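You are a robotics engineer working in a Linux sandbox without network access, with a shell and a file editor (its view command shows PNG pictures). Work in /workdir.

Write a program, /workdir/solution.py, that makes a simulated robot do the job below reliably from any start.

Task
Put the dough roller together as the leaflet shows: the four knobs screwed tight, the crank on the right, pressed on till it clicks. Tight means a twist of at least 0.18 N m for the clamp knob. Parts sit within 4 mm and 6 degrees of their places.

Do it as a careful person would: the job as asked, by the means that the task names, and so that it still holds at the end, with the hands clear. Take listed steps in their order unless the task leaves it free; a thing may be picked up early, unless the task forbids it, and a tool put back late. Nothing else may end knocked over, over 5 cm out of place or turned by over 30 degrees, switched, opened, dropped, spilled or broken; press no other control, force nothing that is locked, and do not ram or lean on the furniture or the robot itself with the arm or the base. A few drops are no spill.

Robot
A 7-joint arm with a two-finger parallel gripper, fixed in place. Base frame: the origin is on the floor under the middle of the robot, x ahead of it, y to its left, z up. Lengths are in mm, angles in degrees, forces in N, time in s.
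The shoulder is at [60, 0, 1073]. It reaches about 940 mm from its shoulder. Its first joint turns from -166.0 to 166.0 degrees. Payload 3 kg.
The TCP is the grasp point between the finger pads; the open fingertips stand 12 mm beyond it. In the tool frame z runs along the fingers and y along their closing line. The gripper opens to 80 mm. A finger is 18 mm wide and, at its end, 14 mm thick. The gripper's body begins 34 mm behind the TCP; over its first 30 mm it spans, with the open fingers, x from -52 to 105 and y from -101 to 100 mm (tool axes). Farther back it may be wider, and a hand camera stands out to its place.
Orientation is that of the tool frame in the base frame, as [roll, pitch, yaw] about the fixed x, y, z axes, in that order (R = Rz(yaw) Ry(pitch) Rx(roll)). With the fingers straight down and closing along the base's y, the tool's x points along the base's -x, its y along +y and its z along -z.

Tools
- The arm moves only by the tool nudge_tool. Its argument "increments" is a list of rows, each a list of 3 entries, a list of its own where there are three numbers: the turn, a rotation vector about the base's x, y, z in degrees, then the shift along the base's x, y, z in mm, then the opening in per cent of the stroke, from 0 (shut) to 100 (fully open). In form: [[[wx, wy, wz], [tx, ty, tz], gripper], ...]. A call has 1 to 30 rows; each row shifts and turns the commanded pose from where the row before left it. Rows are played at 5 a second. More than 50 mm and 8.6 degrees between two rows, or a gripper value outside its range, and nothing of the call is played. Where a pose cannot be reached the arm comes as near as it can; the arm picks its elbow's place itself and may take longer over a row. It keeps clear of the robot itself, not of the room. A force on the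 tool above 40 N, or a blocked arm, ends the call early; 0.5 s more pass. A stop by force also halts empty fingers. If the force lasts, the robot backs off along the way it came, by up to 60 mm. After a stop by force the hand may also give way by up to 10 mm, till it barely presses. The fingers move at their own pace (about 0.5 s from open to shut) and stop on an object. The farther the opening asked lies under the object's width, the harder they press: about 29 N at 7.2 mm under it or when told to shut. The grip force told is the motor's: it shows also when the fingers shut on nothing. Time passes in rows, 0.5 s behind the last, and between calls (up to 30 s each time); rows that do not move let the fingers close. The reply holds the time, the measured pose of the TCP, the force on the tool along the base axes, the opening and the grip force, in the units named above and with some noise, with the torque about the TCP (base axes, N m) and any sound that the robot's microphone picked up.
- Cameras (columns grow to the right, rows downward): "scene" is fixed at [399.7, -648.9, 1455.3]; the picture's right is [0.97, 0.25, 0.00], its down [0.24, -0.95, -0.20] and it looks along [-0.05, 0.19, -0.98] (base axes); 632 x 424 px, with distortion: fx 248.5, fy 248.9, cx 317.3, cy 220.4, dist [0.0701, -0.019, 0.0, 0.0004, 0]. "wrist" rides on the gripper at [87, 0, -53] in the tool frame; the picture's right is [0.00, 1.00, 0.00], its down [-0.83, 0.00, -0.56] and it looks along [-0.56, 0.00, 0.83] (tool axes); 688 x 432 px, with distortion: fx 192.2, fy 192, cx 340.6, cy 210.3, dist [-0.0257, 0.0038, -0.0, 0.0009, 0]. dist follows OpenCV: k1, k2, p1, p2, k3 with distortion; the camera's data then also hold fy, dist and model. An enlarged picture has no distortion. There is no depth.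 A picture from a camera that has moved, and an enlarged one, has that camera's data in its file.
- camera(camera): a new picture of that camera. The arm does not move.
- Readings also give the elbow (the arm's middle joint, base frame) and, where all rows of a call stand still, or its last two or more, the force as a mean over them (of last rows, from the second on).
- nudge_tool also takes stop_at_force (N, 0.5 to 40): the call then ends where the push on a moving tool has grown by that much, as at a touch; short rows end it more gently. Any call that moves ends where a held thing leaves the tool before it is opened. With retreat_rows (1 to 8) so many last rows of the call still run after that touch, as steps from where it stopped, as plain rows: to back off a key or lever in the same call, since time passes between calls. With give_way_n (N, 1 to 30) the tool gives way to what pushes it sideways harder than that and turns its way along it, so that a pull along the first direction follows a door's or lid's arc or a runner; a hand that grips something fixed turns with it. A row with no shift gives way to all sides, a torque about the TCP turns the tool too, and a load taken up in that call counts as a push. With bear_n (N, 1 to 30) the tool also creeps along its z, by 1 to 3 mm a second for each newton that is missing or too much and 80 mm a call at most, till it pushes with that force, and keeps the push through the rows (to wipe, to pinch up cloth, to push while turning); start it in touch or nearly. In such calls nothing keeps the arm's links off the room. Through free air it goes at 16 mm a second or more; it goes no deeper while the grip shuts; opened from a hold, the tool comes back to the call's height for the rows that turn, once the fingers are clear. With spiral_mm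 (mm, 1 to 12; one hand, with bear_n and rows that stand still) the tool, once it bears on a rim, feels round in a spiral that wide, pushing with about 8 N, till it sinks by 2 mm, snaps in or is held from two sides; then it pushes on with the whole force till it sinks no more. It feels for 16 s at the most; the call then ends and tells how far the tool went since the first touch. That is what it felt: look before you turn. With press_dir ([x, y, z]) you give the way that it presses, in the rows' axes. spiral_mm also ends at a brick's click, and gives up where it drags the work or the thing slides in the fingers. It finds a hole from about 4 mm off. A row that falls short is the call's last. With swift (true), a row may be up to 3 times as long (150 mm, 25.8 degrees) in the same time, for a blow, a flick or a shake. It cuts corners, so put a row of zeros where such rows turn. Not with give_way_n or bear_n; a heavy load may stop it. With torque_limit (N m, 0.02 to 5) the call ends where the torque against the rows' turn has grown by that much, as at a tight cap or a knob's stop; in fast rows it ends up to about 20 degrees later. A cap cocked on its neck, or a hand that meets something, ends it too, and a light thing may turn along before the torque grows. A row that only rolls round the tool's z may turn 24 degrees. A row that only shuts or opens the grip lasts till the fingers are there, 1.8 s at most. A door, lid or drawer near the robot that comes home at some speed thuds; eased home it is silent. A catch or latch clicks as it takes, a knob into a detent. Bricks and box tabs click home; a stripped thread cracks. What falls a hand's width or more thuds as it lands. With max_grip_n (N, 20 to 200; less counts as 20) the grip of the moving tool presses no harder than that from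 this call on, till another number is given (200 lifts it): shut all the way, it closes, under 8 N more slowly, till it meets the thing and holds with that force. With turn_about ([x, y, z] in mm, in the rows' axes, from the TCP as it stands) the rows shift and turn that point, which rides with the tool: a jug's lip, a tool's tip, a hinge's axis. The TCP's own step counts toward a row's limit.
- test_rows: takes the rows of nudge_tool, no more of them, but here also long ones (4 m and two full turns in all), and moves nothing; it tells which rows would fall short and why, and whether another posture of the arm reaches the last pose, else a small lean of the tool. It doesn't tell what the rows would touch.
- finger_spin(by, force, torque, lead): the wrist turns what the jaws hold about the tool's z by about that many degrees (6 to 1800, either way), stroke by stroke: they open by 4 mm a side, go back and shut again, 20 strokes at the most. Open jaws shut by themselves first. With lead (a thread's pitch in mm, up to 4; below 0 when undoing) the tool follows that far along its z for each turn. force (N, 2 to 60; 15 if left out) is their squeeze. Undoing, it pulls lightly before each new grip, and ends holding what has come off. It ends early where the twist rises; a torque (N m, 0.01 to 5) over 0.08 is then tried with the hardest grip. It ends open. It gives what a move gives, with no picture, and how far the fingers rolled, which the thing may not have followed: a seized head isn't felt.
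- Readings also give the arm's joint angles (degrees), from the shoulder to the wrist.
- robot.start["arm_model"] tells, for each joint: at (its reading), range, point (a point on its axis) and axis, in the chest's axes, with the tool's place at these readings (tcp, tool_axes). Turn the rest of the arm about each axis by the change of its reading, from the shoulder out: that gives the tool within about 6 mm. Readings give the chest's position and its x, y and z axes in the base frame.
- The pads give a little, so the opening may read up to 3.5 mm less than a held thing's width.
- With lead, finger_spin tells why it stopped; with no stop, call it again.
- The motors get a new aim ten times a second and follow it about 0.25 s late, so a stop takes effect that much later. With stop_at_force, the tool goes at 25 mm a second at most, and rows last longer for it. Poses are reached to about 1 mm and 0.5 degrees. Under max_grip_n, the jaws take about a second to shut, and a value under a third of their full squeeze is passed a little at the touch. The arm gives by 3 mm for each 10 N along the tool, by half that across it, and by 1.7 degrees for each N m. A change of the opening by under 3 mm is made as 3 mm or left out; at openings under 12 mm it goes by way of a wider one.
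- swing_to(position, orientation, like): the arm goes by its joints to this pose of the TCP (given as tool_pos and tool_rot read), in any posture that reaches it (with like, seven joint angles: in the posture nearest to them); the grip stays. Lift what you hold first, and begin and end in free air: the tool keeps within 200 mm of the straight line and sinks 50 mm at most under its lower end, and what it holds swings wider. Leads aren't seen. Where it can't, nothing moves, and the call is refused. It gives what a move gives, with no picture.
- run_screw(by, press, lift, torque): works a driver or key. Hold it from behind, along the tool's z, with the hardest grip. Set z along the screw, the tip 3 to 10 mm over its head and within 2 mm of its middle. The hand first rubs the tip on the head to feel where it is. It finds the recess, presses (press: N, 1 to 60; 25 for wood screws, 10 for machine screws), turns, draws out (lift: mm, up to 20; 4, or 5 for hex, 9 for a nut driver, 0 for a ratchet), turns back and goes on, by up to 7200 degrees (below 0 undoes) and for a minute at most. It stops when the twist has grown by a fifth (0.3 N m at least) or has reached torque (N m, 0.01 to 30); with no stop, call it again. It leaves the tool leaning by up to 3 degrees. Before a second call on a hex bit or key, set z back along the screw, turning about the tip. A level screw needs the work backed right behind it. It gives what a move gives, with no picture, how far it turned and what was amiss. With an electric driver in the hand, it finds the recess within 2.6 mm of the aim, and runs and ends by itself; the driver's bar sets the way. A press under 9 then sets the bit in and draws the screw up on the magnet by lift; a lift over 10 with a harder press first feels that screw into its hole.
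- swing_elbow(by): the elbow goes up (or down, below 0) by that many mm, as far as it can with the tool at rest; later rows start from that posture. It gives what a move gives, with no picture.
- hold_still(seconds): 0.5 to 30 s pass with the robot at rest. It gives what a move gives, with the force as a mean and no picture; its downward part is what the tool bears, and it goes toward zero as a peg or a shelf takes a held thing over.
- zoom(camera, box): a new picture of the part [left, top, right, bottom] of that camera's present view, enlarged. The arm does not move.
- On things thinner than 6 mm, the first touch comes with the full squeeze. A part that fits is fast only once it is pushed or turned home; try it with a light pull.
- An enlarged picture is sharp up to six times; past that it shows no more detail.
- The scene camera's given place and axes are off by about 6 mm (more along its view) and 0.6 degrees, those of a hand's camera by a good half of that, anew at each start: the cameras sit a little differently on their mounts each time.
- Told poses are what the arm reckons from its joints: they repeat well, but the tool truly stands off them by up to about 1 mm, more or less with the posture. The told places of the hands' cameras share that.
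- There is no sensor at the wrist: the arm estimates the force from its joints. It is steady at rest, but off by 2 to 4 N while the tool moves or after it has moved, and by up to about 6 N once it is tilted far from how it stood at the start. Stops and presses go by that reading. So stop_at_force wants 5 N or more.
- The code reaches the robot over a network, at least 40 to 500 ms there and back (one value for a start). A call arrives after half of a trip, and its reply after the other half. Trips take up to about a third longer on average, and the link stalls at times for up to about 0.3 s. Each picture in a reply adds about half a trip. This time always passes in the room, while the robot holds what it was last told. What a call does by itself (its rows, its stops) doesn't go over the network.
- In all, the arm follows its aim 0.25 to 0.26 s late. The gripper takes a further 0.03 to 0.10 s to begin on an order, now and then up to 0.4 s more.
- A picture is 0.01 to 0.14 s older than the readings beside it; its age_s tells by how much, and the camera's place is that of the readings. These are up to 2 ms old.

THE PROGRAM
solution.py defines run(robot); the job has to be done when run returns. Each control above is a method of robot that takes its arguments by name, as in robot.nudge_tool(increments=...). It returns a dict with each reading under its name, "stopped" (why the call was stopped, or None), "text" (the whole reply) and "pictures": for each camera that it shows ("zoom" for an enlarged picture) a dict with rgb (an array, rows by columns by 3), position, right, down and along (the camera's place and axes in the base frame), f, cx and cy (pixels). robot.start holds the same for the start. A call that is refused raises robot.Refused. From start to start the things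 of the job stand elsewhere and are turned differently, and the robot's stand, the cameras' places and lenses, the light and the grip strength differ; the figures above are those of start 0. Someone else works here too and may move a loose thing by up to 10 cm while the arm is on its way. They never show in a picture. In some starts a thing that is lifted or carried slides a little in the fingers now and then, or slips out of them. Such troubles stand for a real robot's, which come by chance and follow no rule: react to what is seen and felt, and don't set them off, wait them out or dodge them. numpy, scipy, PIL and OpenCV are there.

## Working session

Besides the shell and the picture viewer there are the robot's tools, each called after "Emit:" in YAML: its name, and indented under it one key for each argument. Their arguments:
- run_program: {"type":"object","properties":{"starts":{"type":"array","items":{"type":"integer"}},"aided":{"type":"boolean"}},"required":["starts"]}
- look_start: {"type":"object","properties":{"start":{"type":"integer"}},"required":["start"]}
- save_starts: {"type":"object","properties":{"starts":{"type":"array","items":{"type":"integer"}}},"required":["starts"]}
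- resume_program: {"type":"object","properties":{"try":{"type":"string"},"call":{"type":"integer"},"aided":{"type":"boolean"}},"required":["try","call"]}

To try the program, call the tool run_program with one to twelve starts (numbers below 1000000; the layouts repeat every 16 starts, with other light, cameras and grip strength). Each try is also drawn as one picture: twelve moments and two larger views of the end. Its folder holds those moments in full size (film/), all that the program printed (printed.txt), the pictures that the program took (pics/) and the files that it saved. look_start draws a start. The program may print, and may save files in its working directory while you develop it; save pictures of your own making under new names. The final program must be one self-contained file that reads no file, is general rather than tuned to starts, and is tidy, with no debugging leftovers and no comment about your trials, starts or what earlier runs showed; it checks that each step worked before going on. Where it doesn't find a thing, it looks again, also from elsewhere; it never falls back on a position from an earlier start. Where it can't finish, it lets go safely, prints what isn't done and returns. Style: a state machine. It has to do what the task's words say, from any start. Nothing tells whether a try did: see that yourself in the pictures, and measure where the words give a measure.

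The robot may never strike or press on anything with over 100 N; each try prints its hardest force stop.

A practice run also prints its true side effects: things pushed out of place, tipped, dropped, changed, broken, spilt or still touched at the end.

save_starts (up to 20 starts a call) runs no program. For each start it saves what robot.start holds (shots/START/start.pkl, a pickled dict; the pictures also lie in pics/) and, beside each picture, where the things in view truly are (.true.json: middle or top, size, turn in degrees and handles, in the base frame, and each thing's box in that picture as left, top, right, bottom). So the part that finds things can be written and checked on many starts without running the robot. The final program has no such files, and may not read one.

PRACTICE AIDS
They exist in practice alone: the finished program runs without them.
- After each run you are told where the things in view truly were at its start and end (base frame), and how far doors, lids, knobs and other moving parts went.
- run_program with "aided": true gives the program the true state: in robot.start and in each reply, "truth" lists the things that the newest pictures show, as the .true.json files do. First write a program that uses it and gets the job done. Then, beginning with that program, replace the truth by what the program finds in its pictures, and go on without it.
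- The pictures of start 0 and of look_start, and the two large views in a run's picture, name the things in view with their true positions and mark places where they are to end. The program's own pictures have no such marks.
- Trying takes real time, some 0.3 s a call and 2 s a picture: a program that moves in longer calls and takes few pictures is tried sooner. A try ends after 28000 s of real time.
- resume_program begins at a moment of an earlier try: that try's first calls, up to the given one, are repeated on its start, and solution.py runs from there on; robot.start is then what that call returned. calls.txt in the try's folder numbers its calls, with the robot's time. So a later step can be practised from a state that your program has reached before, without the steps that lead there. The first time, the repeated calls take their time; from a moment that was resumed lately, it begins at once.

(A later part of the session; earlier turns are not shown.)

```bash
cd /workdir; cat src/i_job.py
```

```text
# --------------------------------------------------------------------------
# The job
# --------------------------------------------------------------------------

CLICK_FORCE = 30.0
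# N m asked of a knob, spin by spin: always more than the 0.18 that it needs, but less and less if the fingers slip
TWISTS = (0.26, 0.26, 0.23, 0.23, 0.22, 0.21, 0.21, 0.21)
THREAD_PITCH = 1.25
MAX_SETBACKS = 14           # for one part
STATIONS = (-340, -170, 0, 170, 340)


class Job:
    """A state machine. Each state does one step, checks it and returns the next state, or raises a Setback."""

    def __init__(self, robot):
        self.arm = Arm(robot)
        self.scene = self.pilot = self.plan = None
        self.surveyed = False
        self.shape = None           # the kind of part that is to be fitted next
        self.part = None            # the one that was chosen
        self.grasp = self.insertion = None
        self.views = []             # of the chosen part
        self.failed = []            # tool poses at which taking it didn't work
        self.unchecked = False      # whether the last part on the frame has yet to be found in its place
        self.tight = False          # whether it has been tightened, if it is a knob
        self.slack = 0              # knobs that are down, but on which the twist was not felt
        self.setbacks = self.regrips = 0

    def run(self):
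        state = self.find_frame
        while state:
            log("STATE", state.__name__, self.arm.reply["t"], cpu())  # dbg
            keep(self, state)  # dbg
            try:
                state = state()
            except Exception as trouble:
                trace(trouble)  # dbg
                state = None if state == self.give_up else self.retry(self.recover, trouble)
        print(self.report())

    def retry(self, state, reason):
        print(f"Setback: {reason}")
        log("SETBACK", reason)  # dbg
        self.setbacks += 1
        return state if self.setbacks < MAX_SETBACKS else self.give_up

    def report(self):
        if not self.scene:
            return "Not done: the frame wasn't found."
        fitted = Counter(thing.shape for thing in self.scene.fitted[:-1 if self.unchecked else None])
        left = [f"fitting {len(joint.seats) - fitted[shape]} x {shape.name}"
                for shape, joint in JOINTS.items() if fitted[shape] < len(joint.seats)]
        if self.slack:
            left.append(f"tightening {self.slack} x knob")
        return f"Not done: {', '.join(left)}." if left else "The dough roller is assembled."

    # ---- finding things

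    def find_frame(self):
        """Looks down at where the scene camera suggests the frame, else along an arc around the robot."""
        arm = self.arm
        levels = arm.shoulder[2] + np.arange(-420, -170, 40)
        spots = [s.thing.pose[:3, 3] for s in sight_frame(View(arm.whole_picture("scene")), levels)[:2]]
        spots += [arm.shoulder + 540 * turn(Z, arm.azimuth(arm.tool[:3, 3]) + angle) @ X
                  for angle in (0, 40, 80, -40, -80)]
        height = max(arm.tool[2, 3], arm.shoulder[2])
        for spot in spots:
            T = pose((*spot[:2], height), pointing_down(arm.azimuth(spot), 15))
            q = arm.posture(T)[0]
            if q is not None and arm.swing(T, q):
                view = arm.look()
                for frame, support in sight_frame(view, levels)[:1]:
                    log("frame", frame.pose, support, truly(frame))  # dbg
                    if support.share > 0.4:
                        self.scene = Scene(frame.pose, table_colour([view], frame.pose))
                        self.pilot = Pilot(arm, self.scene)
                        self.plan = self.pilot.plan
                        return self.survey
        self.setbacks += 4
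        return self.retry(self.find_frame, "the frame isn't to be seen")

    def survey(self):
        """Finds the leaflet, measures the frame and the camera's mount, and then finds the parts."""
        arm, scene, pilot = self.arm, self.scene, self.pilot
        for aside in (0, 170, -170):
            pilot.station(aside, -25)
            scene.find_large(LEAFLET, [arm.look()])
            if LEAFLET in scene.around:
                break
        far, near = pilot.overview(STATIONS), pilot.circle_frame()
        frame, correction = rough_calibration(near, scene.frame, scene.table)
        support, frame, correction = best_calibration(near, far, [(frame, arm.correction @ correction),
                                                                  (scene.frame, np.eye(4))])
        log("calibrated", frame, correction, support, truly(Thing(FRAME, frame)))  # dbg
        if support.share < 0.72 - 0.02 * self.setbacks or support.views < 2:
            self.setbacks += 3
            return self.retry(self.find_frame, "the frame can't be measured")
        scene.frame, scene.table, arm.correction = frame, table_colour(near, frame), correction
        scene.review(far)
        scene.find_large(BOARD, far)
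        for k, view in enumerate(far): shot("far", view, scene.everything())  # dbg
        self.surveyed, self.setbacks = True, 0
        return self.next_step

    def next_step(self):
        self.shape = next((shape for shape in JOINTS if self.scene.free_seats(shape)), None)
        if not self.shape:
            return self.finish
        return self.choose if self.candidates() and not self.pilot.lost else self.search

    def candidates(self):
        return [thing for thing in self.scene.loose if thing.shape is self.shape]

    def search(self):
        """Looks where the part was last known to be, then over the whole table, then around the larger things."""
        scene, pilot = self.scene, self.pilot
        looks = [lambda: pilot.overview(STATIONS), pilot.circle_frame,
                 *(functools.partial(pilot.look_round, scene.around[shape], 300, 60)
                   for shape in (BOARD, CRADLE) if shape in scene.around),
                 lambda: pilot.overview((-560, -450, -255, -85, 85, 255, 450, 560))]
        if pilot.lost:
            below = Thing(pilot.lost.shape, shifted(pilot.lost.pose, (scene.level - lowest(pilot.lost)) * Z))
            looks.insert(0, lambda: pilot.look_round(below, 300, 130))
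        pilot.lost = None
        for count, look in enumerate(looks):
            views = look()
            scene.review(views)
            for view in views: shot("search", view, scene.everything())  # dbg
            if self.candidates() and (count or scene.missing(self.shape) <= 0):
                return self.choose
        self.setbacks += 3
        raise Setback(f"no {self.shape.name} is to be seen")

    def choose(self):
        """Takes a close look at the freest part of the kind needed, and plans how to take it."""
        scene, plan = self.scene, self.plan

        def promise(thing):
            tried = sum(np.linalg.norm(T[:3, 3] - middle(thing)) < 45 for T in self.failed)
            return gap(thing, scene.standing(thing), 30.0) - 40 * tried

        rough = max(self.candidates(), key=promise)
        self.views = self.pilot.look_round(rough, 210, 55)
        scene.review(self.views)
        for view in self.views: shot("near", view, scene.everything())  # dbg
        self.part = min(self.candidates(), key=lambda t: np.linalg.norm(middle(t) - middle(rough)), default=None)
        if not self.part or np.linalg.norm(middle(self.part) - middle(rough)) > 25:
            self.pilot.lost = rough if scene.missing(self.shape) > 0 else None
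            raise Setback(f"the {self.shape.name} isn't where it was seen")
        self.grasp = plan.grasp(self.part, plan.insertion, self.failed)[1]
        if not self.grasp and self.regrips < 4:
            self.grasp = plan.grasp(self.part, plan.easing, self.failed)[1]
        if not self.grasp:
            self.failed.append(self.part.pose)
            raise Setback(f"there is no way to take the {self.shape.name}")
        log("  grasp", self.grasp.grip.tool, self.grasp.grip.width, self.grasp.opening)  # dbg
        return self.pick

    # ---- taking a part

    def pick(self):
        arm, scene, pilot = self.arm, self.scene, self.pilot
        (shape, seen), (grip, opening) = self.part, self.grasp
        arm.grip(opening)
        pilot.travel(drawn_back(seen @ grip.tool, APPROACH), seen @ grip.tool)
        view, others = pilot.look(self.part, 15), scene.standing(self.part)
        now, support = appraise(shape, [seen], [view], stiffness_of((2, 2, 1, 2, 2, 3)), others, least=0.15)
        log("  last look", support, apart(now.pose, seen), truly(self.part), arm.joints)  # dbg
        shot("last", view, [self.part])  # dbg
        if support.share < 0.3 or np.linalg.norm(middle(now) - middle(self.part)) > 3:
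            self.failed.append(seen @ grip.tool)
            self.lose_sight(f"the {shape.name} has moved")
        T = fit(shape, seen, [view, *self.views], stiffness_of((1, 1, 1, 1, 1, 1)), others, (1.2, 0.8)) @ grip.tool
        pilot.ensure(arm.line(drawn_back(T, 30), step=10.0, rest=0, stop_at_force=15))
        arm.glide(T, TOUCH)
        off = apply(inv(T), arm.tool[:3, 3])
        if np.linalg.norm(off) > 3:
            self.failed.append(T)
            self.lose_sight(f"the fingers met something at the {shape.name}")
        arm.grip(0)
        log("  gripped", off, arm.width, "of", grip.width)  # dbg
        if not -4 < arm.width - grip.width < 2.5:
            arm.grip(opening)
            self.failed.append(T)
            self.lose_sight(f"the fingers didn't close on the {shape.name}")
        scene.forget(self.part)
        pilot.held, pilot.width = Thing(shape, shifted(inv(grip.tool), -off * (1, 0, 1))), grip.width
        return self.lift

    def lose_sight(self, reason):
        """Calls it a setback that the chosen part isn't as it was seen."""
        self.pilot.lost = self.part
        raise Setback(reason)

    def lift(self):
        arm, pilot = self.arm, self.pilot
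        start = arm.aim
        self.failed.append(start)
        if not arm.line(shifted(start, 20 * Z), step=5.0, rest=0, stop_at_force=20):
            pilot.check_load()
            arm.relax()
            self.scene.loose.append(pilot.let_go())
            raise Setback(f"the {self.shape.name} doesn't come free")
        pilot.ensure(arm.line(shifted(start, 75 * Z), step=15.0))
        return self.carry

    def carry(self):
        """Sees how the part sits in the fingers, brings it above its place and sees that the frame is there."""
        arm, scene, pilot, plan = self.arm, self.scene, self.pilot, self.plan
        view = pilot.look(pilot.riders(arm.tool)[1], 15)
        pilot.measure_load(view)
        shot("held", view, view.cover[1:])  # dbg
        self.insertion = plan.insertion(pilot.held, pilot.width)[1]
        if not self.insertion:
            return self.put_down
        log("  insertion", *self.insertion)  # dbg
        T = plan.tool_for(self.insertion.seat, pilot.held, JOINTS[self.shape].mouth + STANDOFF)
        above = scene.level + STUD_TOP + 40 - min(map(lowest, pilot.riders(T)))
        pilot.travel(shifted(T, above * Z), T, self.insertion.end)
        pilot.watch_frame([pilot.look(scene.machine()[0], 10)])
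        return self.align

    def put_down(self):
        """Puts the part down in a free place, so that it can be taken in another way."""
        arm, pilot = self.arm, self.pilot
        self.regrips += 1
        for _ in range(2):
            T = self.plan.resting(pilot.held, pilot.width, self.part.pose)[1]
            if T is None:
                raise Setback(f"there is no place to put the {self.shape.name} down")
            pilot.travel(shifted(T, 35 * Z), T)
            before = pilot.held
            pilot.measure_load(pilot.look(pilot.riders(arm.tool)[1], 15))
            if apart(pilot.held.pose, before.pose)[1] < 4:
                break
        arm.line(shifted(arm.aim, -40 * Z), step=2.0, stop_at_force=6)
        pilot.check_load()
        self.scene.loose.append(pilot.let_go())
        pilot.back_off()
        return self.next_step

    # ---- fitting it

    def align(self):
        """Lines the part up with its place, looking at it until it stays still in the fingers."""
        arm, pilot, plan = self.arm, self.pilot, self.plan
        out = JOINTS[self.shape].mouth + STANDOFF
        for _ in range(5):
            pilot.travel(self.tool_at(out), self.insertion.end)
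            view = pilot.look(pilot.riders(arm.tool)[1], 25)
            pilot.measure_load(view)
            shot("align", view, [*self.scene.machine(), view.cover[1]])  # dbg
            self.insertion = plan.insertion(pilot.held, pilot.width, self.insertion.seat)[1]
            if not self.insertion:
                raise Setback(f"the {self.shape.name} has turned in the fingers")
            mm, degrees = apart(self.tool_at(out), arm.tool)
            if mm < 2.5 and degrees < 3:
                pilot.ensure(arm.line(self.tool_at(out), rest=0))
                return {DRIVE: self.lay_in, PLAIN: self.lay_in, KNOB: self.start_thread}.get(self.shape, self.slide_on)
        raise Setback(f"the {self.shape.name} doesn't stay still in the fingers")

    def tool_at(self, out):
        return self.plan.tool_for(self.insertion.seat, self.pilot.held, out)

    def way_out(self):
        return self.scene.frame[:3, :3] @ JOINTS[self.shape].way

    def how_far_out(self):
        return (self.arm.tool - self.tool_at(0))[:3, 3] @ self.way_out()

    def lay_in(self):
        """Lays a roller into its bearings."""
        arm, pilot, joint = self.arm, self.pilot, JOINTS[self.shape]
        if arm.glide(self.tool_at(joint.mouth - 8), TOUCH, step=2.0):
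            arm.line(shifted(arm.aim, (-1.5 - self.how_far_out()) * Z), step=5.0, stop_at_force=TOUCH + 3)
        pilot.check_load()
        log("  down", self.how_far_out(), arm.reply["contact_force"], arm.reply["stopped"])  # dbg
        if self.how_far_out() > 3.5:
            return self.withdraw(f"the {self.shape.name} didn't sink into its bearings")
        return self.release

    def slide_on(self):
        """Slides a block down its studs as far as the fingers have room, or the crank over the shaft's end."""
        arm, joint = self.arm, JOINTS[self.shape]
        arm.glide(self.tool_at(joint.mouth - 4), TOUCH, step=2.0)
        log("  entered", self.how_far_out() - joint.mouth, arm.reply["contact_force"], arm.reply["stopped"])  # dbg
        if self.shape is CRANK:
            arm.feed(-self.way_out(), self.tool_at(joint.mouth - 9), step=2.0)
        else:
            arm.feed(-Z, self.tool_at(self.insertion.depth - 1.5))
        self.pilot.check_load()
        if self.how_far_out() > joint.mouth - 4.5:
            return self.withdraw(f"the {self.shape.name} didn't slide on")
        return self.click_on if self.shape is CRANK else self.release

    def withdraw(self, reason):
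        """Takes the part back out of its place and calls that a setback; if it holds fast, lets it be."""
        self.arm.relax()
        far = JOINTS[self.shape].mouth + STANDOFF - self.how_far_out()
        if self.arm.line(shifted(self.arm.aim, far * self.way_out()), step=2.0, stop_at_force=14):
            raise Setback(reason)
        self.pilot.check_load()
        return self.release

    def start_thread(self):
        """Presses the knob lightly onto its stud, turns it, and tries with a light pull whether it has caught."""
        arm, pilot, joint = self.arm, self.pilot, JOINTS[KNOB]
        arm.glide(self.tool_at(joint.mouth - 3), 25, step=1.0)
        log("  pressed", self.how_far_out() - joint.mouth, (arm.tool - arm.aim)[:3, 3], arm.reply["contact_force"], arm.reply["stopped"])  # dbg
        arm.relax((1, 1, 0))
        pilot.ensure(arm.arc(middle(pilot.riders(arm.tool)[1]), Z, -joint.twist))
        pressed = arm.tool
        log("  turned", self.how_far_out() - joint.mouth, (arm.tool - arm.aim)[:3, 3], arm.reply["contact_force"])  # dbg
        pilot.ensure(arm.line(shifted(arm.aim, (pressed - arm.aim)[:3, 3] + 3 * Z), step=1.0, rest=2))
        log("  pulled", (arm.tool - pressed)[2, 3], arm.reply["contact_force"])  # dbg
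        if arm.tool[2, 3] - pressed[2, 3] > 1.3:
            return self.withdraw("the knob didn't catch the thread")
        return self.release

    def click_on(self):
        arm, way = self.arm, self.way_out()
        for _ in range(12):
            free = arm.line(shifted(arm.aim, -2 * way), step=1.0, stop_at_force=CLICK_FORCE)
            log("  push", self.how_far_out(), np.dot(arm.reply["contact_force"], way), arm.reply["stopped"], arm.heard("snap", "click"))  # dbg
            if arm.heard("snap", "click"):
                return self.release
            self.pilot.check_load()
            if not free or np.dot(arm.reply["contact_force"], way) > CLICK_FORCE:
                break
        return self.withdraw("the crank didn't click")

    def release(self):
        self.arm.relax()
        self.leave_on_frame(self.pilot.let_go())
        if self.shape is KNOB:
            return self.tighten
        self.pilot.back_off()
        return self.check

    def leave_on_frame(self, part):
        self.scene.fitted.append(Thing(part.shape, inv(self.scene.frame) @ part.pose))
        self.unchecked, self.tight = True, False

    def tighten(self):
        """Takes the knob squarely from above and screws it down until the twist is reached twice."""
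        arm, scene, pilot = self.arm, self.scene, self.pilot
        low = apply(scene.frame, self.insertion.seat[:3, 3] + 6 * Z)
        point = low + max(0, scene.fitted[-1].pose[2, 3] - self.insertion.seat[2, 3]) * Z
        T = min((pose(point, pointing_down(heading(-arm.tool[:3, 0]) + yaw)) for yaw in range(0, 360, 30)),
                key=lambda T: self.plan.effort(T) + apart(T, arm.tool)[1] / 20)
        if np.any(np.greater(apart(T, arm.tool), (5, 6))):
            pilot.get_clear()
            arm.grip(38)
            pilot.travel(drawn_back(T, 40))
        if not arm.glide(T, TOUCH):
            raise Setback("the fingers met something at the knob")
        if QUICK and len(scene.free_seats(KNOB)) < 3: pilot.back_off(); scene.fitted.pop(); return self.done(self.insertion.seat)  # dbg
        reached = 0
        for twist in TWISTS:
            arm.spin(by=90 if reached else 1800, force=20, torque=twist, lead=THREAD_PITCH)
            log("  spun", arm.reply.get("fingers rolled"), arm.tool[:3, 3] - low, arm.reply["stopped"])  # dbg
            reached = reached + 1 if "twist" in (arm.reply["stopped"] or "") else 0
            if reached == 2:
                break
            pilot.ensure(arm.line(pose((*low[:2], max(low[2], arm.tool[2, 3])), arm.tool[:3, :3])))
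        self.tight = reached == 2
        pilot.ensure(arm.line(drawn_back(arm.tool, 45), step=15.0, rest=0))
        return self.check

    def examine(self, seat, views):
        """Finds the last part at or near its seat: the sighting, its offset in the frame's axes and its slant."""
        scene, shape = self.scene, self.shape
        if shape is CRANK:
            starts = [pose(seat[:3, 3], R) for R in rolls(X, seat[:3, :3], 6)]
        elif shape in ROLLERS:
            starts = [seat] + [shifted(seat, (0, y, 6)) for y in (-14, -7, 7, 14)]
        else:
            starts = [shifted(seat, out * Z) for out in np.arange(0, JOINTS[shape].mouth + 3, 3.5)]
        stiffness = stiffness_of((2, 2, 3, 5 if shape is CRANK else 3, 2, 2), scene.frame[:3, :3])
        others = scene.machine()[:-1] + scene.loose
        sighting = appraise(shape, [scene.frame @ T for T in starts], views, stiffness, others, least=0.2)
        T, axis = inv(scene.frame) @ sighting.thing.pose, X if shape in ROLLERS else Z
        log("  examined", shape.name, sighting.support, T[:3, 3] - seat[:3, 3], angle_between(T[:3, :3] @ axis, seat[:3, :3] @ axis), truly(sighting.thing))  # dbg
        for view in views: shot("check", view, [*others, sighting.thing])  # dbg
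        return sighting, T[:3, 3] - seat[:3, 3], angle_between(T[:3, :3] @ axis, seat[:3, :3] @ axis)

    def check(self):
        """Looks whether the part sits in its place."""
        scene, pilot, seat = self.scene, self.pilot, self.insertion.seat
        views = pilot.look_round(scene.machine()[-1], 210, 50)
        pilot.watch_frame(views)
        (part, support), off, slant = self.examine(seat, views)
        expected = scene.machine()[-1]
        scene.fitted.pop()
        self.unchecked = False
        if support.share < 0.35:
            pilot.lost, self.insertion = expected, None
            raise Setback(f"the {self.shape.name} isn't in its place")
        home = np.all(np.abs(off) < (3.5, 2.5, 4.5 if self.shape in (TALL, TOP) else 3)) and slant < 5
        slack = self.shape is KNOB and not self.tight
        if home and (not slack or self.regrips >= 3):
            self.slack += slack
            return self.done(inv(scene.frame) @ part.pose if self.shape is CRANK else seat)
        if self.shape in (TALL, TOP, KNOB) and np.linalg.norm(off[:2]) < 4 and self.regrips < 3:
            self.leave_on_frame(part)
            self.regrips += 1
            return self.retry(self.tighten if self.shape is KNOB else self.press, f"the {self.shape.name} isn't home")
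        scene.loose.append(part)
        self.insertion = None
        raise Setback(f"the {self.shape.name} sits badly")

    def done(self, seat):
        self.scene.fitted.append(Thing(self.shape, seat))
        self.insertion, self.unchecked, self.setbacks, self.regrips = None, False, 0, 0
        self.failed, self.pilot.visited = [], []
        return self.next_step

    def press(self):
        """Works a block that sticks on the studs home with the shut fingertips."""
        arm, scene, pilot = self.arm, self.scene, self.pilot
        seat = self.insertion.seat[:3, 3]
        tip = apply(scene.frame, seat + (4 * np.sign(seat[0]), 0, self.shape.bounds[1, 2] + 12))
        T = min((pose(tip, pointing_down(heading(scene.frame[:3, 1]) + yaw)) for yaw in (0, 180)),
                key=self.plan.effort)
        above = scene.fitted[-1].pose[2, 3] - seat[2] + 15
        arm.grip(0)
        pilot.travel(shifted(T, above * Z))
        arm.feed(-Z, shifted(T, -1.5 * Z))
        pilot.ensure(arm.line(shifted(arm.aim, 45 * Z), step=10.0, rest=0))
        return self.check

    # ---- the end, good or bad

    def recover(self):
        """Gets clear after a setback and takes the work up again."""
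        arm, pilot = self.arm, self.pilot
        if not self.surveyed:
            return self.find_frame
        arm.relax()
        if pilot.held and pilot.holding():
            pilot.ensure(arm.line(shifted(arm.tool, 15 * Z), step=5.0, stop_at_force=20))
            return self.put_down if self.setbacks % 5 == 0 else self.carry
        pilot.check_load()
        if pilot.lost and self.insertion and self.left_at_seat(pilot.lost):
            self.leave_on_frame(pilot.lost)
            pilot.lost = None
        pilot.get_clear()
        return self.check if self.unchecked else self.next_step

    def left_at_seat(self, part):
        """Whether a part left the fingers so near its seat that it may have landed there."""
        off = (inv(self.scene.frame) @ part.pose - self.insertion.seat)[:3, 3]
        return part.shape is not CRANK and np.linalg.norm(off[:2]) < 8 and not self.unchecked

    def finish(self):
        self.pilot.station(0, 10)
        return None

    def give_up(self):
        """Puts down what it holds, in a free place or else right where it is, and takes the hand away."""
        arm, pilot = self.arm, self.pilot
        if pilot:
            arm.relax()
            if pilot.held and pilot.holding():
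                    self.put_down()
            if pilot.held and pilot.holding():
                arm.line(shifted(arm.aim, (self.scene.level - arm.aim[2, 3]) * Z), step=15.0, stop_at_force=6)
                pilot.let_go()
            pilot.held = None
            pilot.get_clear()
            pilot.station(0, 10)
        return None


def run(robot):
    Job(robot).run()
```

```bash
cd /workdir; cat src/h_pilot.py src/z_debug.py; cat dev/t_mc.py; cat dev/resume_tail.py; cat dev/ed.py
```

```text
# --------------------------------------------------------------------------
# Moving about the table
# --------------------------------------------------------------------------

CRUISE = STUD_TOP + 25.0        # how high over the table the hand and its load pass


class Setback(Exception):
    """A step didn't work."""


class Pilot:
    """Moves the hand and its load without touching anything, and looks at things."""

    def __init__(self, arm, scene):
        self.arm, self.scene, self.plan = arm, scene, Planner(arm, scene)
        self.held, self.width = None, 0.0       # the load in the tool's axes, and how wide it is where it is held
        self.lost = None                        # where a part that has gone astray was last known to be
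        self.visited = []                       # vantages taken for the present part

    def load(self):
        return [self.held] if self.held else []

    def riders(self, T, q=None):
        """What moves with the tool, if that stands at T and the joints at q."""
        things = [hand_at(T, self.arm.width)] + [Thing(shape, T @ inside) for shape, inside in self.load()]
        return things if q is None else things + [self.arm.links(q)[0]]

    def is_free(self, T):
        q = self.arm.posture(T)[0]
        return q is not None and self.plan.room(self.riders(T, q), AMPLE_ROOM) > 12

    def holding(self):
        return self.arm.width > max(self.width - 6, self.width / 6)

    def check_load(self):
        if self.held and not self.holding():
            self.lost, self.held = self.riders(self.arm.tool)[1], None
            raise Setback(f"the {self.lost.shape.name} has slipped out of the fingers")

    def ensure(self, done):
        """To be called on each move through free air."""
        self.check_load()
        if not done:
            raise Setback(f"a move was stopped: {self.arm.reply['stopped']}")

    def route(self, T, *further):
        """A free swing to T, over the tops of all things if possible: its start and end, and the joints there."""
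        arm, routes = self.arm, []
        goal = self.plan.posture(T, *further)[1]
        hang = max(U[2, 3] - min(map(lowest, self.riders(U))) for U in (arm.tool, T))
        for rise in (0, 40, 90, 150, 230, -40, -80, -160) if goal is not None else ():
            height = self.scene.level + CRUISE + hang + rise
            start, end = (shifted(U, max(0, height - U[2, 3]) * Z) for U in (arm.tool, T))
            first = arm.posture(start, arm.joints)[0] if height > arm.tool[2, 3] else arm.joints
            last = arm.posture(end, goal)[0]
            if first is not None and last is not None:
                room = AMPLE_ROOM
                for q in arm.joint_path(first, last, 5):
                    room = self.plan.room(self.riders(arm.links(q)[1], q), room)
                routes.append((room, start, end, last))
                if room >= AMPLE_ROOM:
                    break
        room, *route = max(routes, key=lambda r: r[0], default=(0,))
        if room < 8:
            raise Setback("there is no free way")
        return route

    def travel(self, T, *further):
        """Goes to T, the last stretch gently, and arrives in a posture that suits the further poses as well."""
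        arm = self.arm
        if np.any(np.greater(apart(T, arm.tool), (30, 6))):
            start, end, q = self.route(T, *further)
            log("  route up", start[2, 3] - arm.tool[2, 3], "down", end[2, 3] - T[2, 3], "to", T)  # dbg
            if start[2, 3] > arm.tool[2, 3] + 1:
                self.ensure(arm.line(start, step=25.0, rest=0))
            self.ensure(arm.swing(end, q))
        self.ensure(arm.line(T, step=10.0, stop_at_force=15))

    def back_off(self, far=APPROACH):
        """Draws the hand out of a tight place by the freest way."""
        T = self.arm.tool
        way = max((-T[:3, 2], Z, unit(Z - T[:3, 2])), key=lambda way: round(
            self.plan.room([thing for mm in (8, 16, 28, 45) for thing in self.riders(shifted(T, mm * way))], 3.0)))
        self.ensure(self.arm.line(shifted(T, far * way), step=10.0, rest=0))

    def get_clear(self):
        if self.plan.room(self.riders(self.arm.tool), AMPLE_ROOM) < AMPLE_ROOM:
            self.back_off()

    def look(self, thing, margin):
        return self.arm.look(corners(thing), margin, self.load())

    def look_round(self, thing, distance, margin):
        """Two views of a thing from different sides."""
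        views = []
        for T in self.plan.vantages(thing, distance, self.riders, self.visited):
            self.travel(T)
            self.visited.append(T)
            views.append(self.look(thing, margin))
        if not views:
            raise Setback(f"there is no view of the {thing.shape.name}")
        return views

    def station(self, aside, tilt):
        """Goes high above the table, so many mm to the side of the frame; gives the line that it overlooks."""
        arm, ahead = self.arm, self.scene.frame[:3, 3] - self.arm.shoulder
        radius = np.linalg.norm(ahead[:2])
        yaw = heading(ahead) + np.degrees(aside / radius)
        R, out = pointing_down(yaw, tilt), turn(Z, yaw) @ X
        under = np.r_[arm.shoulder[:2], self.scene.level] + radius * out
        places = [pose(under + mm * out + 390 * Z - R @ arm.mount[:3, 3], R) for mm in (30, -10, -50, -100, -160)]
        self.travel(next(filter(self.is_free, places), places[-1]))
        return under + np.outer((-200, 360), out)

    def overview(self, asides):
        """Views of the whole table, from the nearer end to the other."""
        if np.cross(self.scene.frame[:3, 3] - self.arm.shoulder, self.arm.tool[:3, 3] - self.arm.shoulder)[2] > 0:
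            asides = asides[::-1]
        return [self.arm.look(self.station(aside, 10), 0, self.load()) for aside in asides]

    def circle_frame(self):
        """Views of the frame from all round."""
        frame, views = self.scene.machine()[0], []
        for yaw, tilt in ((90, 15), (90, -20), (0, -25), (-90, -20), (-90, 15)):
            T = self.plan.view_pose(frame.pose[:3, 3] + 50 * Z, yaw, tilt, 280)
            if self.is_free(T):
                self.travel(T)
                views.append(self.look(frame, 30))
        return views

    def watch_frame(self, views):
        """Keeps track of the frame; if it has been moved, finds it again and calls that a setback."""
        scene = self.scene
        if not scene.follow_frame(views):
            for view in views: shot("moved", view, scene.machine())  # dbg
            views = []
            for aside in (-150, 150):
                self.station(aside, 10)
                views.append(self.look(scene.machine()[0], 100))
            scene.follow_frame(views, scene.seek_frame(views))
            for view in views: shot("refind", view, scene.machine())  # dbg
            raise Setback("the frame isn't where it was")

    def measure_load(self, view):
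        """Finds how the part sits in the fingers; it may have slid or turned between them."""
        shape, tool = self.held.shape, view.tool
        (x, y, z), tcp, T = tool[:3, :3].T, tool[:3, 3], tool @ self.held.pose
        wobble = 4 if shape is CRANK else 0.8
        stiffness = stiffness_of((3, 0.5, 3, wobble, 7, wobble), tool[:3, :3], tcp - T[:3, 3])
        view.cover, others = view.cover[:1], self.scene.standing()
        slid = [shifted(about(tcp, turn(y, angle)) @ T, slide) for angle in (0, -7, 7, -15, 15)
                for slide in (0 * z, 5 * z, -4 * x, 4 * x)]
        same, other = (appraise(shape, starts, [view], stiffness, others, least=0.15) for starts in (slid[:1], slid))
        thing, support = other if other.support.share > same.support.share + 0.04 else same
        log("  in hand", same.support, other.support, "moved", difference(inv(tool) @ thing.pose, self.held.pose) * np.repeat((1, 57.3), 3), "w", self.arm.width, truly(thing))  # dbg
        view.cover.append(thing)
        if support.share < 0.25:
            shot("hand", view, [thing])  # dbg
            raise Setback(f"the {shape.name} isn't seen in the fingers")
        phase = heading(thing.pose[:3, :3].T @ T[:3, 0]) if shape is KNOB else 0
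        self.held = Thing(shape, inv(tool) @ thing.pose @ pose(R=turn(Z, phase)))

    def let_go(self):
        self.arm.grip(self.width + 8)
        part, self.held = self.riders(self.arm.tool)[1], None
        return part


def log(*items):  # dbg
    def text(x):  # dbg
        if isinstance(x, Support): return "s%.2f/m%.0f/n%d" % x  # dbg
        if isinstance(x, np.ndarray) and x.shape == (4, 4): return "[%.1f %.1f %.1f | %.1f %.1f %.1f]" % (*x[:3, 3], *Rotation.from_matrix(x[:3, :3]).as_euler("xyz", degrees=True))  # dbg
        if isinstance(x, (np.ndarray, list, tuple)): return "(" + " ".join(map(text, x)) + ")"  # dbg
        return "%.2f" % x if isinstance(x, (float, np.floating)) else str(x)  # dbg
    LOG.append(" ".join(map(text, items)))  # dbg
    if ECHO: print(LOG[-1], file=ECHO[0], flush=True)  # dbg
LOG, ECHO = [], []  # dbg
import warnings; warnings.filterwarnings("ignore", "Gimbal")  # dbg
def cpu():  # dbg
    import time  # dbg
    return "cpu %.0f wall %.0f" % (time.process_time() - T0[0], time.time() - T0[1])  # dbg
import time; T0 = (time.process_time(), time.time())  # dbg
TRUTH, SHOTS = [[]], [0]  # dbg
NAMES = {"frame": "roller frame", "tall block": "tall bearing block", "top block": "top bearing block", "knob": "clamp knob", "board": "parts board"}  # dbg
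def truly(thing):  # dbg
    c = apply(thing.pose, {"frame": (0, 0, 72), "drive roller": (9, 0, 0), "crank": (27, 0, 36), "board": (0, 0, 11), "leaflet": (0, 82, 133)}.get(thing.shape.name, (0, 0, 0)))  # dbg
    L = [c - x["centre"] for x in TRUTH[0] if x["name"] == NAMES.get(thing.shape.name, thing.shape.name)]  # dbg
    return "err(%.1f %.1f %.1f)" % tuple(min(L, key=np.linalg.norm)) if L else ""  # dbg
def shot(tag, view, things):  # dbg
    if not ECHO: return  # dbg
    im = view.rgb[..., ::-1].copy()  # dbg
    for t in things:  # dbg
        if t.shape is CRADLE: continue  # dbg
        for uv in Edges(view, *t, [o for o in things if o is not t and o.shape not in (BOARD, CRADLE)]).uv if not any(t is c for c in view.cover) else view.project(apply(t.pose, t.shape.outline(apply(inv(t.pose), view.eye))[:, :3]))[0]:  # dbg
            cv2.circle(im, tuple(np.round(np.clip(uv, -99, 999) * 16).astype(int)), 12, (0, 255, 0), -1, cv2.LINE_AA, 4)  # dbg
    SHOTS[0] += 1; cv2.imwrite("s%03d_%s.jpg" % (SHOTS[0], tag), im); log("    shot", SHOTS[0], tag)  # dbg
QUICK = False  # dbg
def trace(trouble):  # dbg
    import traceback  # dbg
    if not isinstance(trouble, Setback): log("BUG", traceback.format_exc()); print(traceback.format_exc())  # dbg
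CALLS = [0]  # dbg
def pack(x):  # dbg
    if isinstance(x, Thing): return ("THING", x.shape.name, x.pose)  # dbg
    if isinstance(x, Shape): return ("SHAPE", x.name)  # dbg
    if isinstance(x, list): return [pack(y) for y in x]  # dbg
    if isinstance(x, dict): return {k.name: pack(v) for k, v in x.items()}  # dbg
    if isinstance(x, Insertion): return ("INS", *x)  # dbg
    if isinstance(x, Grasp): return ("GRASP", tuple(x.grip), x.opening)  # dbg
    return x  # dbg
def keep(job, state):  # dbg
    import pickle  # dbg
    if not ECHO or not job.scene: return  # dbg
    skip = ("arm", "scene", "pilot", "plan", "views", "robot", "reply", "lens", "find_frame", "next_step", "carry", "align", "check")  # dbg
    d = {n: {k: pack(v) for k, v in vars(o).items() if k not in skip} for n, o in (("job", job), ("scene", job.scene), ("pilot", job.pilot), ("arm", job.arm))}  # dbg
    if job.plan and job.plan.room([job.arm.links(job.arm.joints)[0]], 30.0) < 30: log("  FOREARM", job.plan.room([job.arm.links(job.arm.joints)[0]], 30.0), job.arm.joints)  # dbg
    pickle.dump((CALLS[0], state.__name__, d), open("states.pkl", "ab")); log("    call", CALLS[0])  # dbg
def run(robot, plain=run):  # dbg
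    class Tap:  # dbg
        start, Refused = robot.start, robot.Refused  # dbg
        def __getattr__(self, name):  # dbg
            def call(**kw):  # dbg
                CALLS[0] += 1; reply = getattr(robot, name)(**kw)  # dbg
                t = reply.get("truth")  # dbg
                if t and reply.get("pictures"): TRUTH[0] = t.get("things", t) if isinstance(t, dict) else t  # dbg
                for l in reply["text"].splitlines():  # dbg
                    if l.startswith("heard"): log("  HEARD", l)  # dbg
                if reply.get("stopped") and ("blocked" in reply["stopped"] or "limit at" in reply["stopped"]): log("  STOP", name, str(kw)[:300], reply["text"].replace("\n", " | "))  # dbg
                return reply  # dbg
            return call  # dbg
    ECHO.append(open("log.txt", "w"))  # dbg
    plain(Tap())  # dbg
    print(cpu())  # dbg
"""t_mc.py shape-name n seed: regrasp chains from random rests, with slides"""
from rl import *
name,n,seed=sys.argv[1],int(sys.argv[2]),int(sys.argv[3]); rng=np.random.default_rng(seed)
shape={s.name.split()[0]:s for s in JOINTS}[name]
runs=[os.path.basename(os.path.dirname(f)) for f in sorted(glob.glob('/workdir/runs/03[29]*/states.pkl'))]
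def floor(sc,p):
    b=sc.around.get(BOARD); q=apply(inv(b.pose),p)
    return sc.level+(BOARD_H if abs(q[0])<105 and abs(q[1])<125 else 0)
def settle(sc,t):
    if t.shape is not CRANK:
        axis,angle,*_=min(STANDS[t.shape],key=lambda s:abs(angle_between(t.pose[:3,:3]@s[0],Z)-s[1]))
        a=t.pose[:3,:3]@axis; k=np.cross(Z,a)
        if np.linalg.norm(k)>1e-6: t=Thing(t.shape,about(middle(t),turn(unit(k),angle-angle_between(a,Z)))@t.pose)
    return Thing(t.shape,shifted(t.pose,(floor(sc,middle(t))-lowest(t))*Z))
def label(t):
    k=np.argmax(np.abs(t.pose[2,:3])); return '+-'[int(t.pose[2,k]<0)]+'xyz'[k]
for i in range(n):
    run=runs[rng.integers(len(runs))]
    S=[s for s in states(run) if s[1]=='pick' and s[2]['job']['shape'][1]==shape.name]
    arm,sc,p,j=rebuild(S[rng.integers(len(S))][2]); P=p.plan
    old=min(sc.loose,key=lambda t:np.linalg.norm(middle(t)-middle(j['part']))); sc.forget(old)
    R,h,_=shape.rests[i%len(shape.rests)]
    while True:
        t=settle(sc,Thing(shape,pose(middle(old)+rng.uniform(-70,70,3),turn(Z,rng.uniform(0,360))@R)))
        if gap(t,sc.standing(),5)>1 and not overlap(t,sc.around[BOARD],1): break
    out=[]; t0=time.time(); failed=[]
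    for k in range(7):
        sc.loose.append(t); out.append(label(t))
        c,g=P.grasp(t,P.insertion)
        if not g: c,g=P.grasp(t,P.easing)
        if not g: out.append('NOGRASP gap %.0f'%gap(t,sc.standing(t),30)); break
        sc.forget(t); H=inv(g.grip.tool); out.append('(w%d l%.0f)'%(g.grip.width,angle_between((t.pose@g.grip.tool)[:3,2],-Z)))
        if rng.random()<0.3: H=pose(rng.uniform(-7,7,3)*(1,0,1),turn(Y,rng.uniform(-10,10)))@H; out.append('slid')
        held=Thing(shape,H)
        if P.insertion(held,g.grip.width)[1]: out.append('OK'); break
        c,T=P.resting(held,g.grip.width,t.pose)
        if T is None: out.append('NOPLACE'); break
        t=Thing(shape,T@H); d=lowest(t)-floor(sc,middle(t))
        if d>1: out.append('d%.0f'%d)
        t=settle(sc,t)
    else: out.append('ENDLESS')
    print(name,run[-2:],'%.0fs'%(time.time()-t0),' '.join(out),flush=True)


def unpack(x):
    shapes = {s.name: s for s in (FRAME, DRIVE, PLAIN, TALL, TOP, KNOB, CRANK, BOARD, LEAFLET, CRADLE)}
    if isinstance(x, tuple) and len(x) and isinstance(x[0], str):
        if x[0] == "THING": return Thing(shapes[x[1]], x[2])
        if x[0] == "SHAPE": return shapes[x[1]]
        if x[0] == "INS": return Insertion(*(list(x[1:]) + [None])[:3])
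        if x[0] == "GRASP": return Grasp(Grip(*x[1]), x[2])
    if isinstance(x, list): return [unpack(y) for y in x]
    if isinstance(x, dict): return {shapes[k]: unpack(v) for k, v in x.items()}
    return x


def restore(robot):
    import pickle
    f = open("/workdir/runs/%s/states.pkl" % RESUME[0], "rb"); best = None
    while True:
        try: item = pickle.load(f)
        except EOFError: break
        if item[0] == RESUME[1]: best = item
    _, name, d = best
    CALLS[0] = RESUME[1]
    arm = Arm.__new__(Arm); arm.robot = robot
    vars(arm).update({k: unpack(v) for k, v in d["arm"].items()})
    arm.lens = robot.camera(camera="wrist")["pictures"]["wrist"]; arm.wait(0.5)
    scene = Scene(None, None); vars(scene).update({k: unpack(v) for k, v in d["scene"].items()})
    pilot = Pilot(arm, scene); vars(pilot).update({k: unpack(v) for k, v in d["pilot"].items()})
    real = Arm.__init__; Arm.__init__ = lambda s, r: None
    job = Job(robot); Arm.__init__ = real
    vars(job).update({k: unpack(v) for k, v in d["job"].items()})
    job.arm, job.scene, job.pilot, job.plan, job.views = arm, scene, pilot, pilot.plan, []
    return job, getattr(job, name)


def resumed(robot):
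    job, state = restore(robot)
    if "experiment" in globals(): return experiment(job)
    job.find_frame, first = state, job.find_frame
    if STOP:
        plain_step = job.next_step
        def next_step():
            STOP[0] -= 1
            return plain_step() if STOP[0] > 0 else None
        job.next_step = next_step
    job.run()


def run(robot, wrap=run):
    wrap(robot, resumed)
def sub(f,a,b,n=1):
    f='/workdir/src/'+f if '/' not in f else f
    s=open(f).read(); assert s.count(a)>=1,(f,a)
    if n==1: assert s.count(a)==1,(f,a,s.count(a))
    open(f,'w').write(s.replace(a,b))
def between(f,a,b,new):
    """replaces from the start of a up to the start of b"""
    f='/workdir/src/'+f; s=open(f).read(); i=s.index(a); j=s.index(b,i+1) if b else len(s)
    open(f,'w').write(s[:i]+new+s[j:])
```

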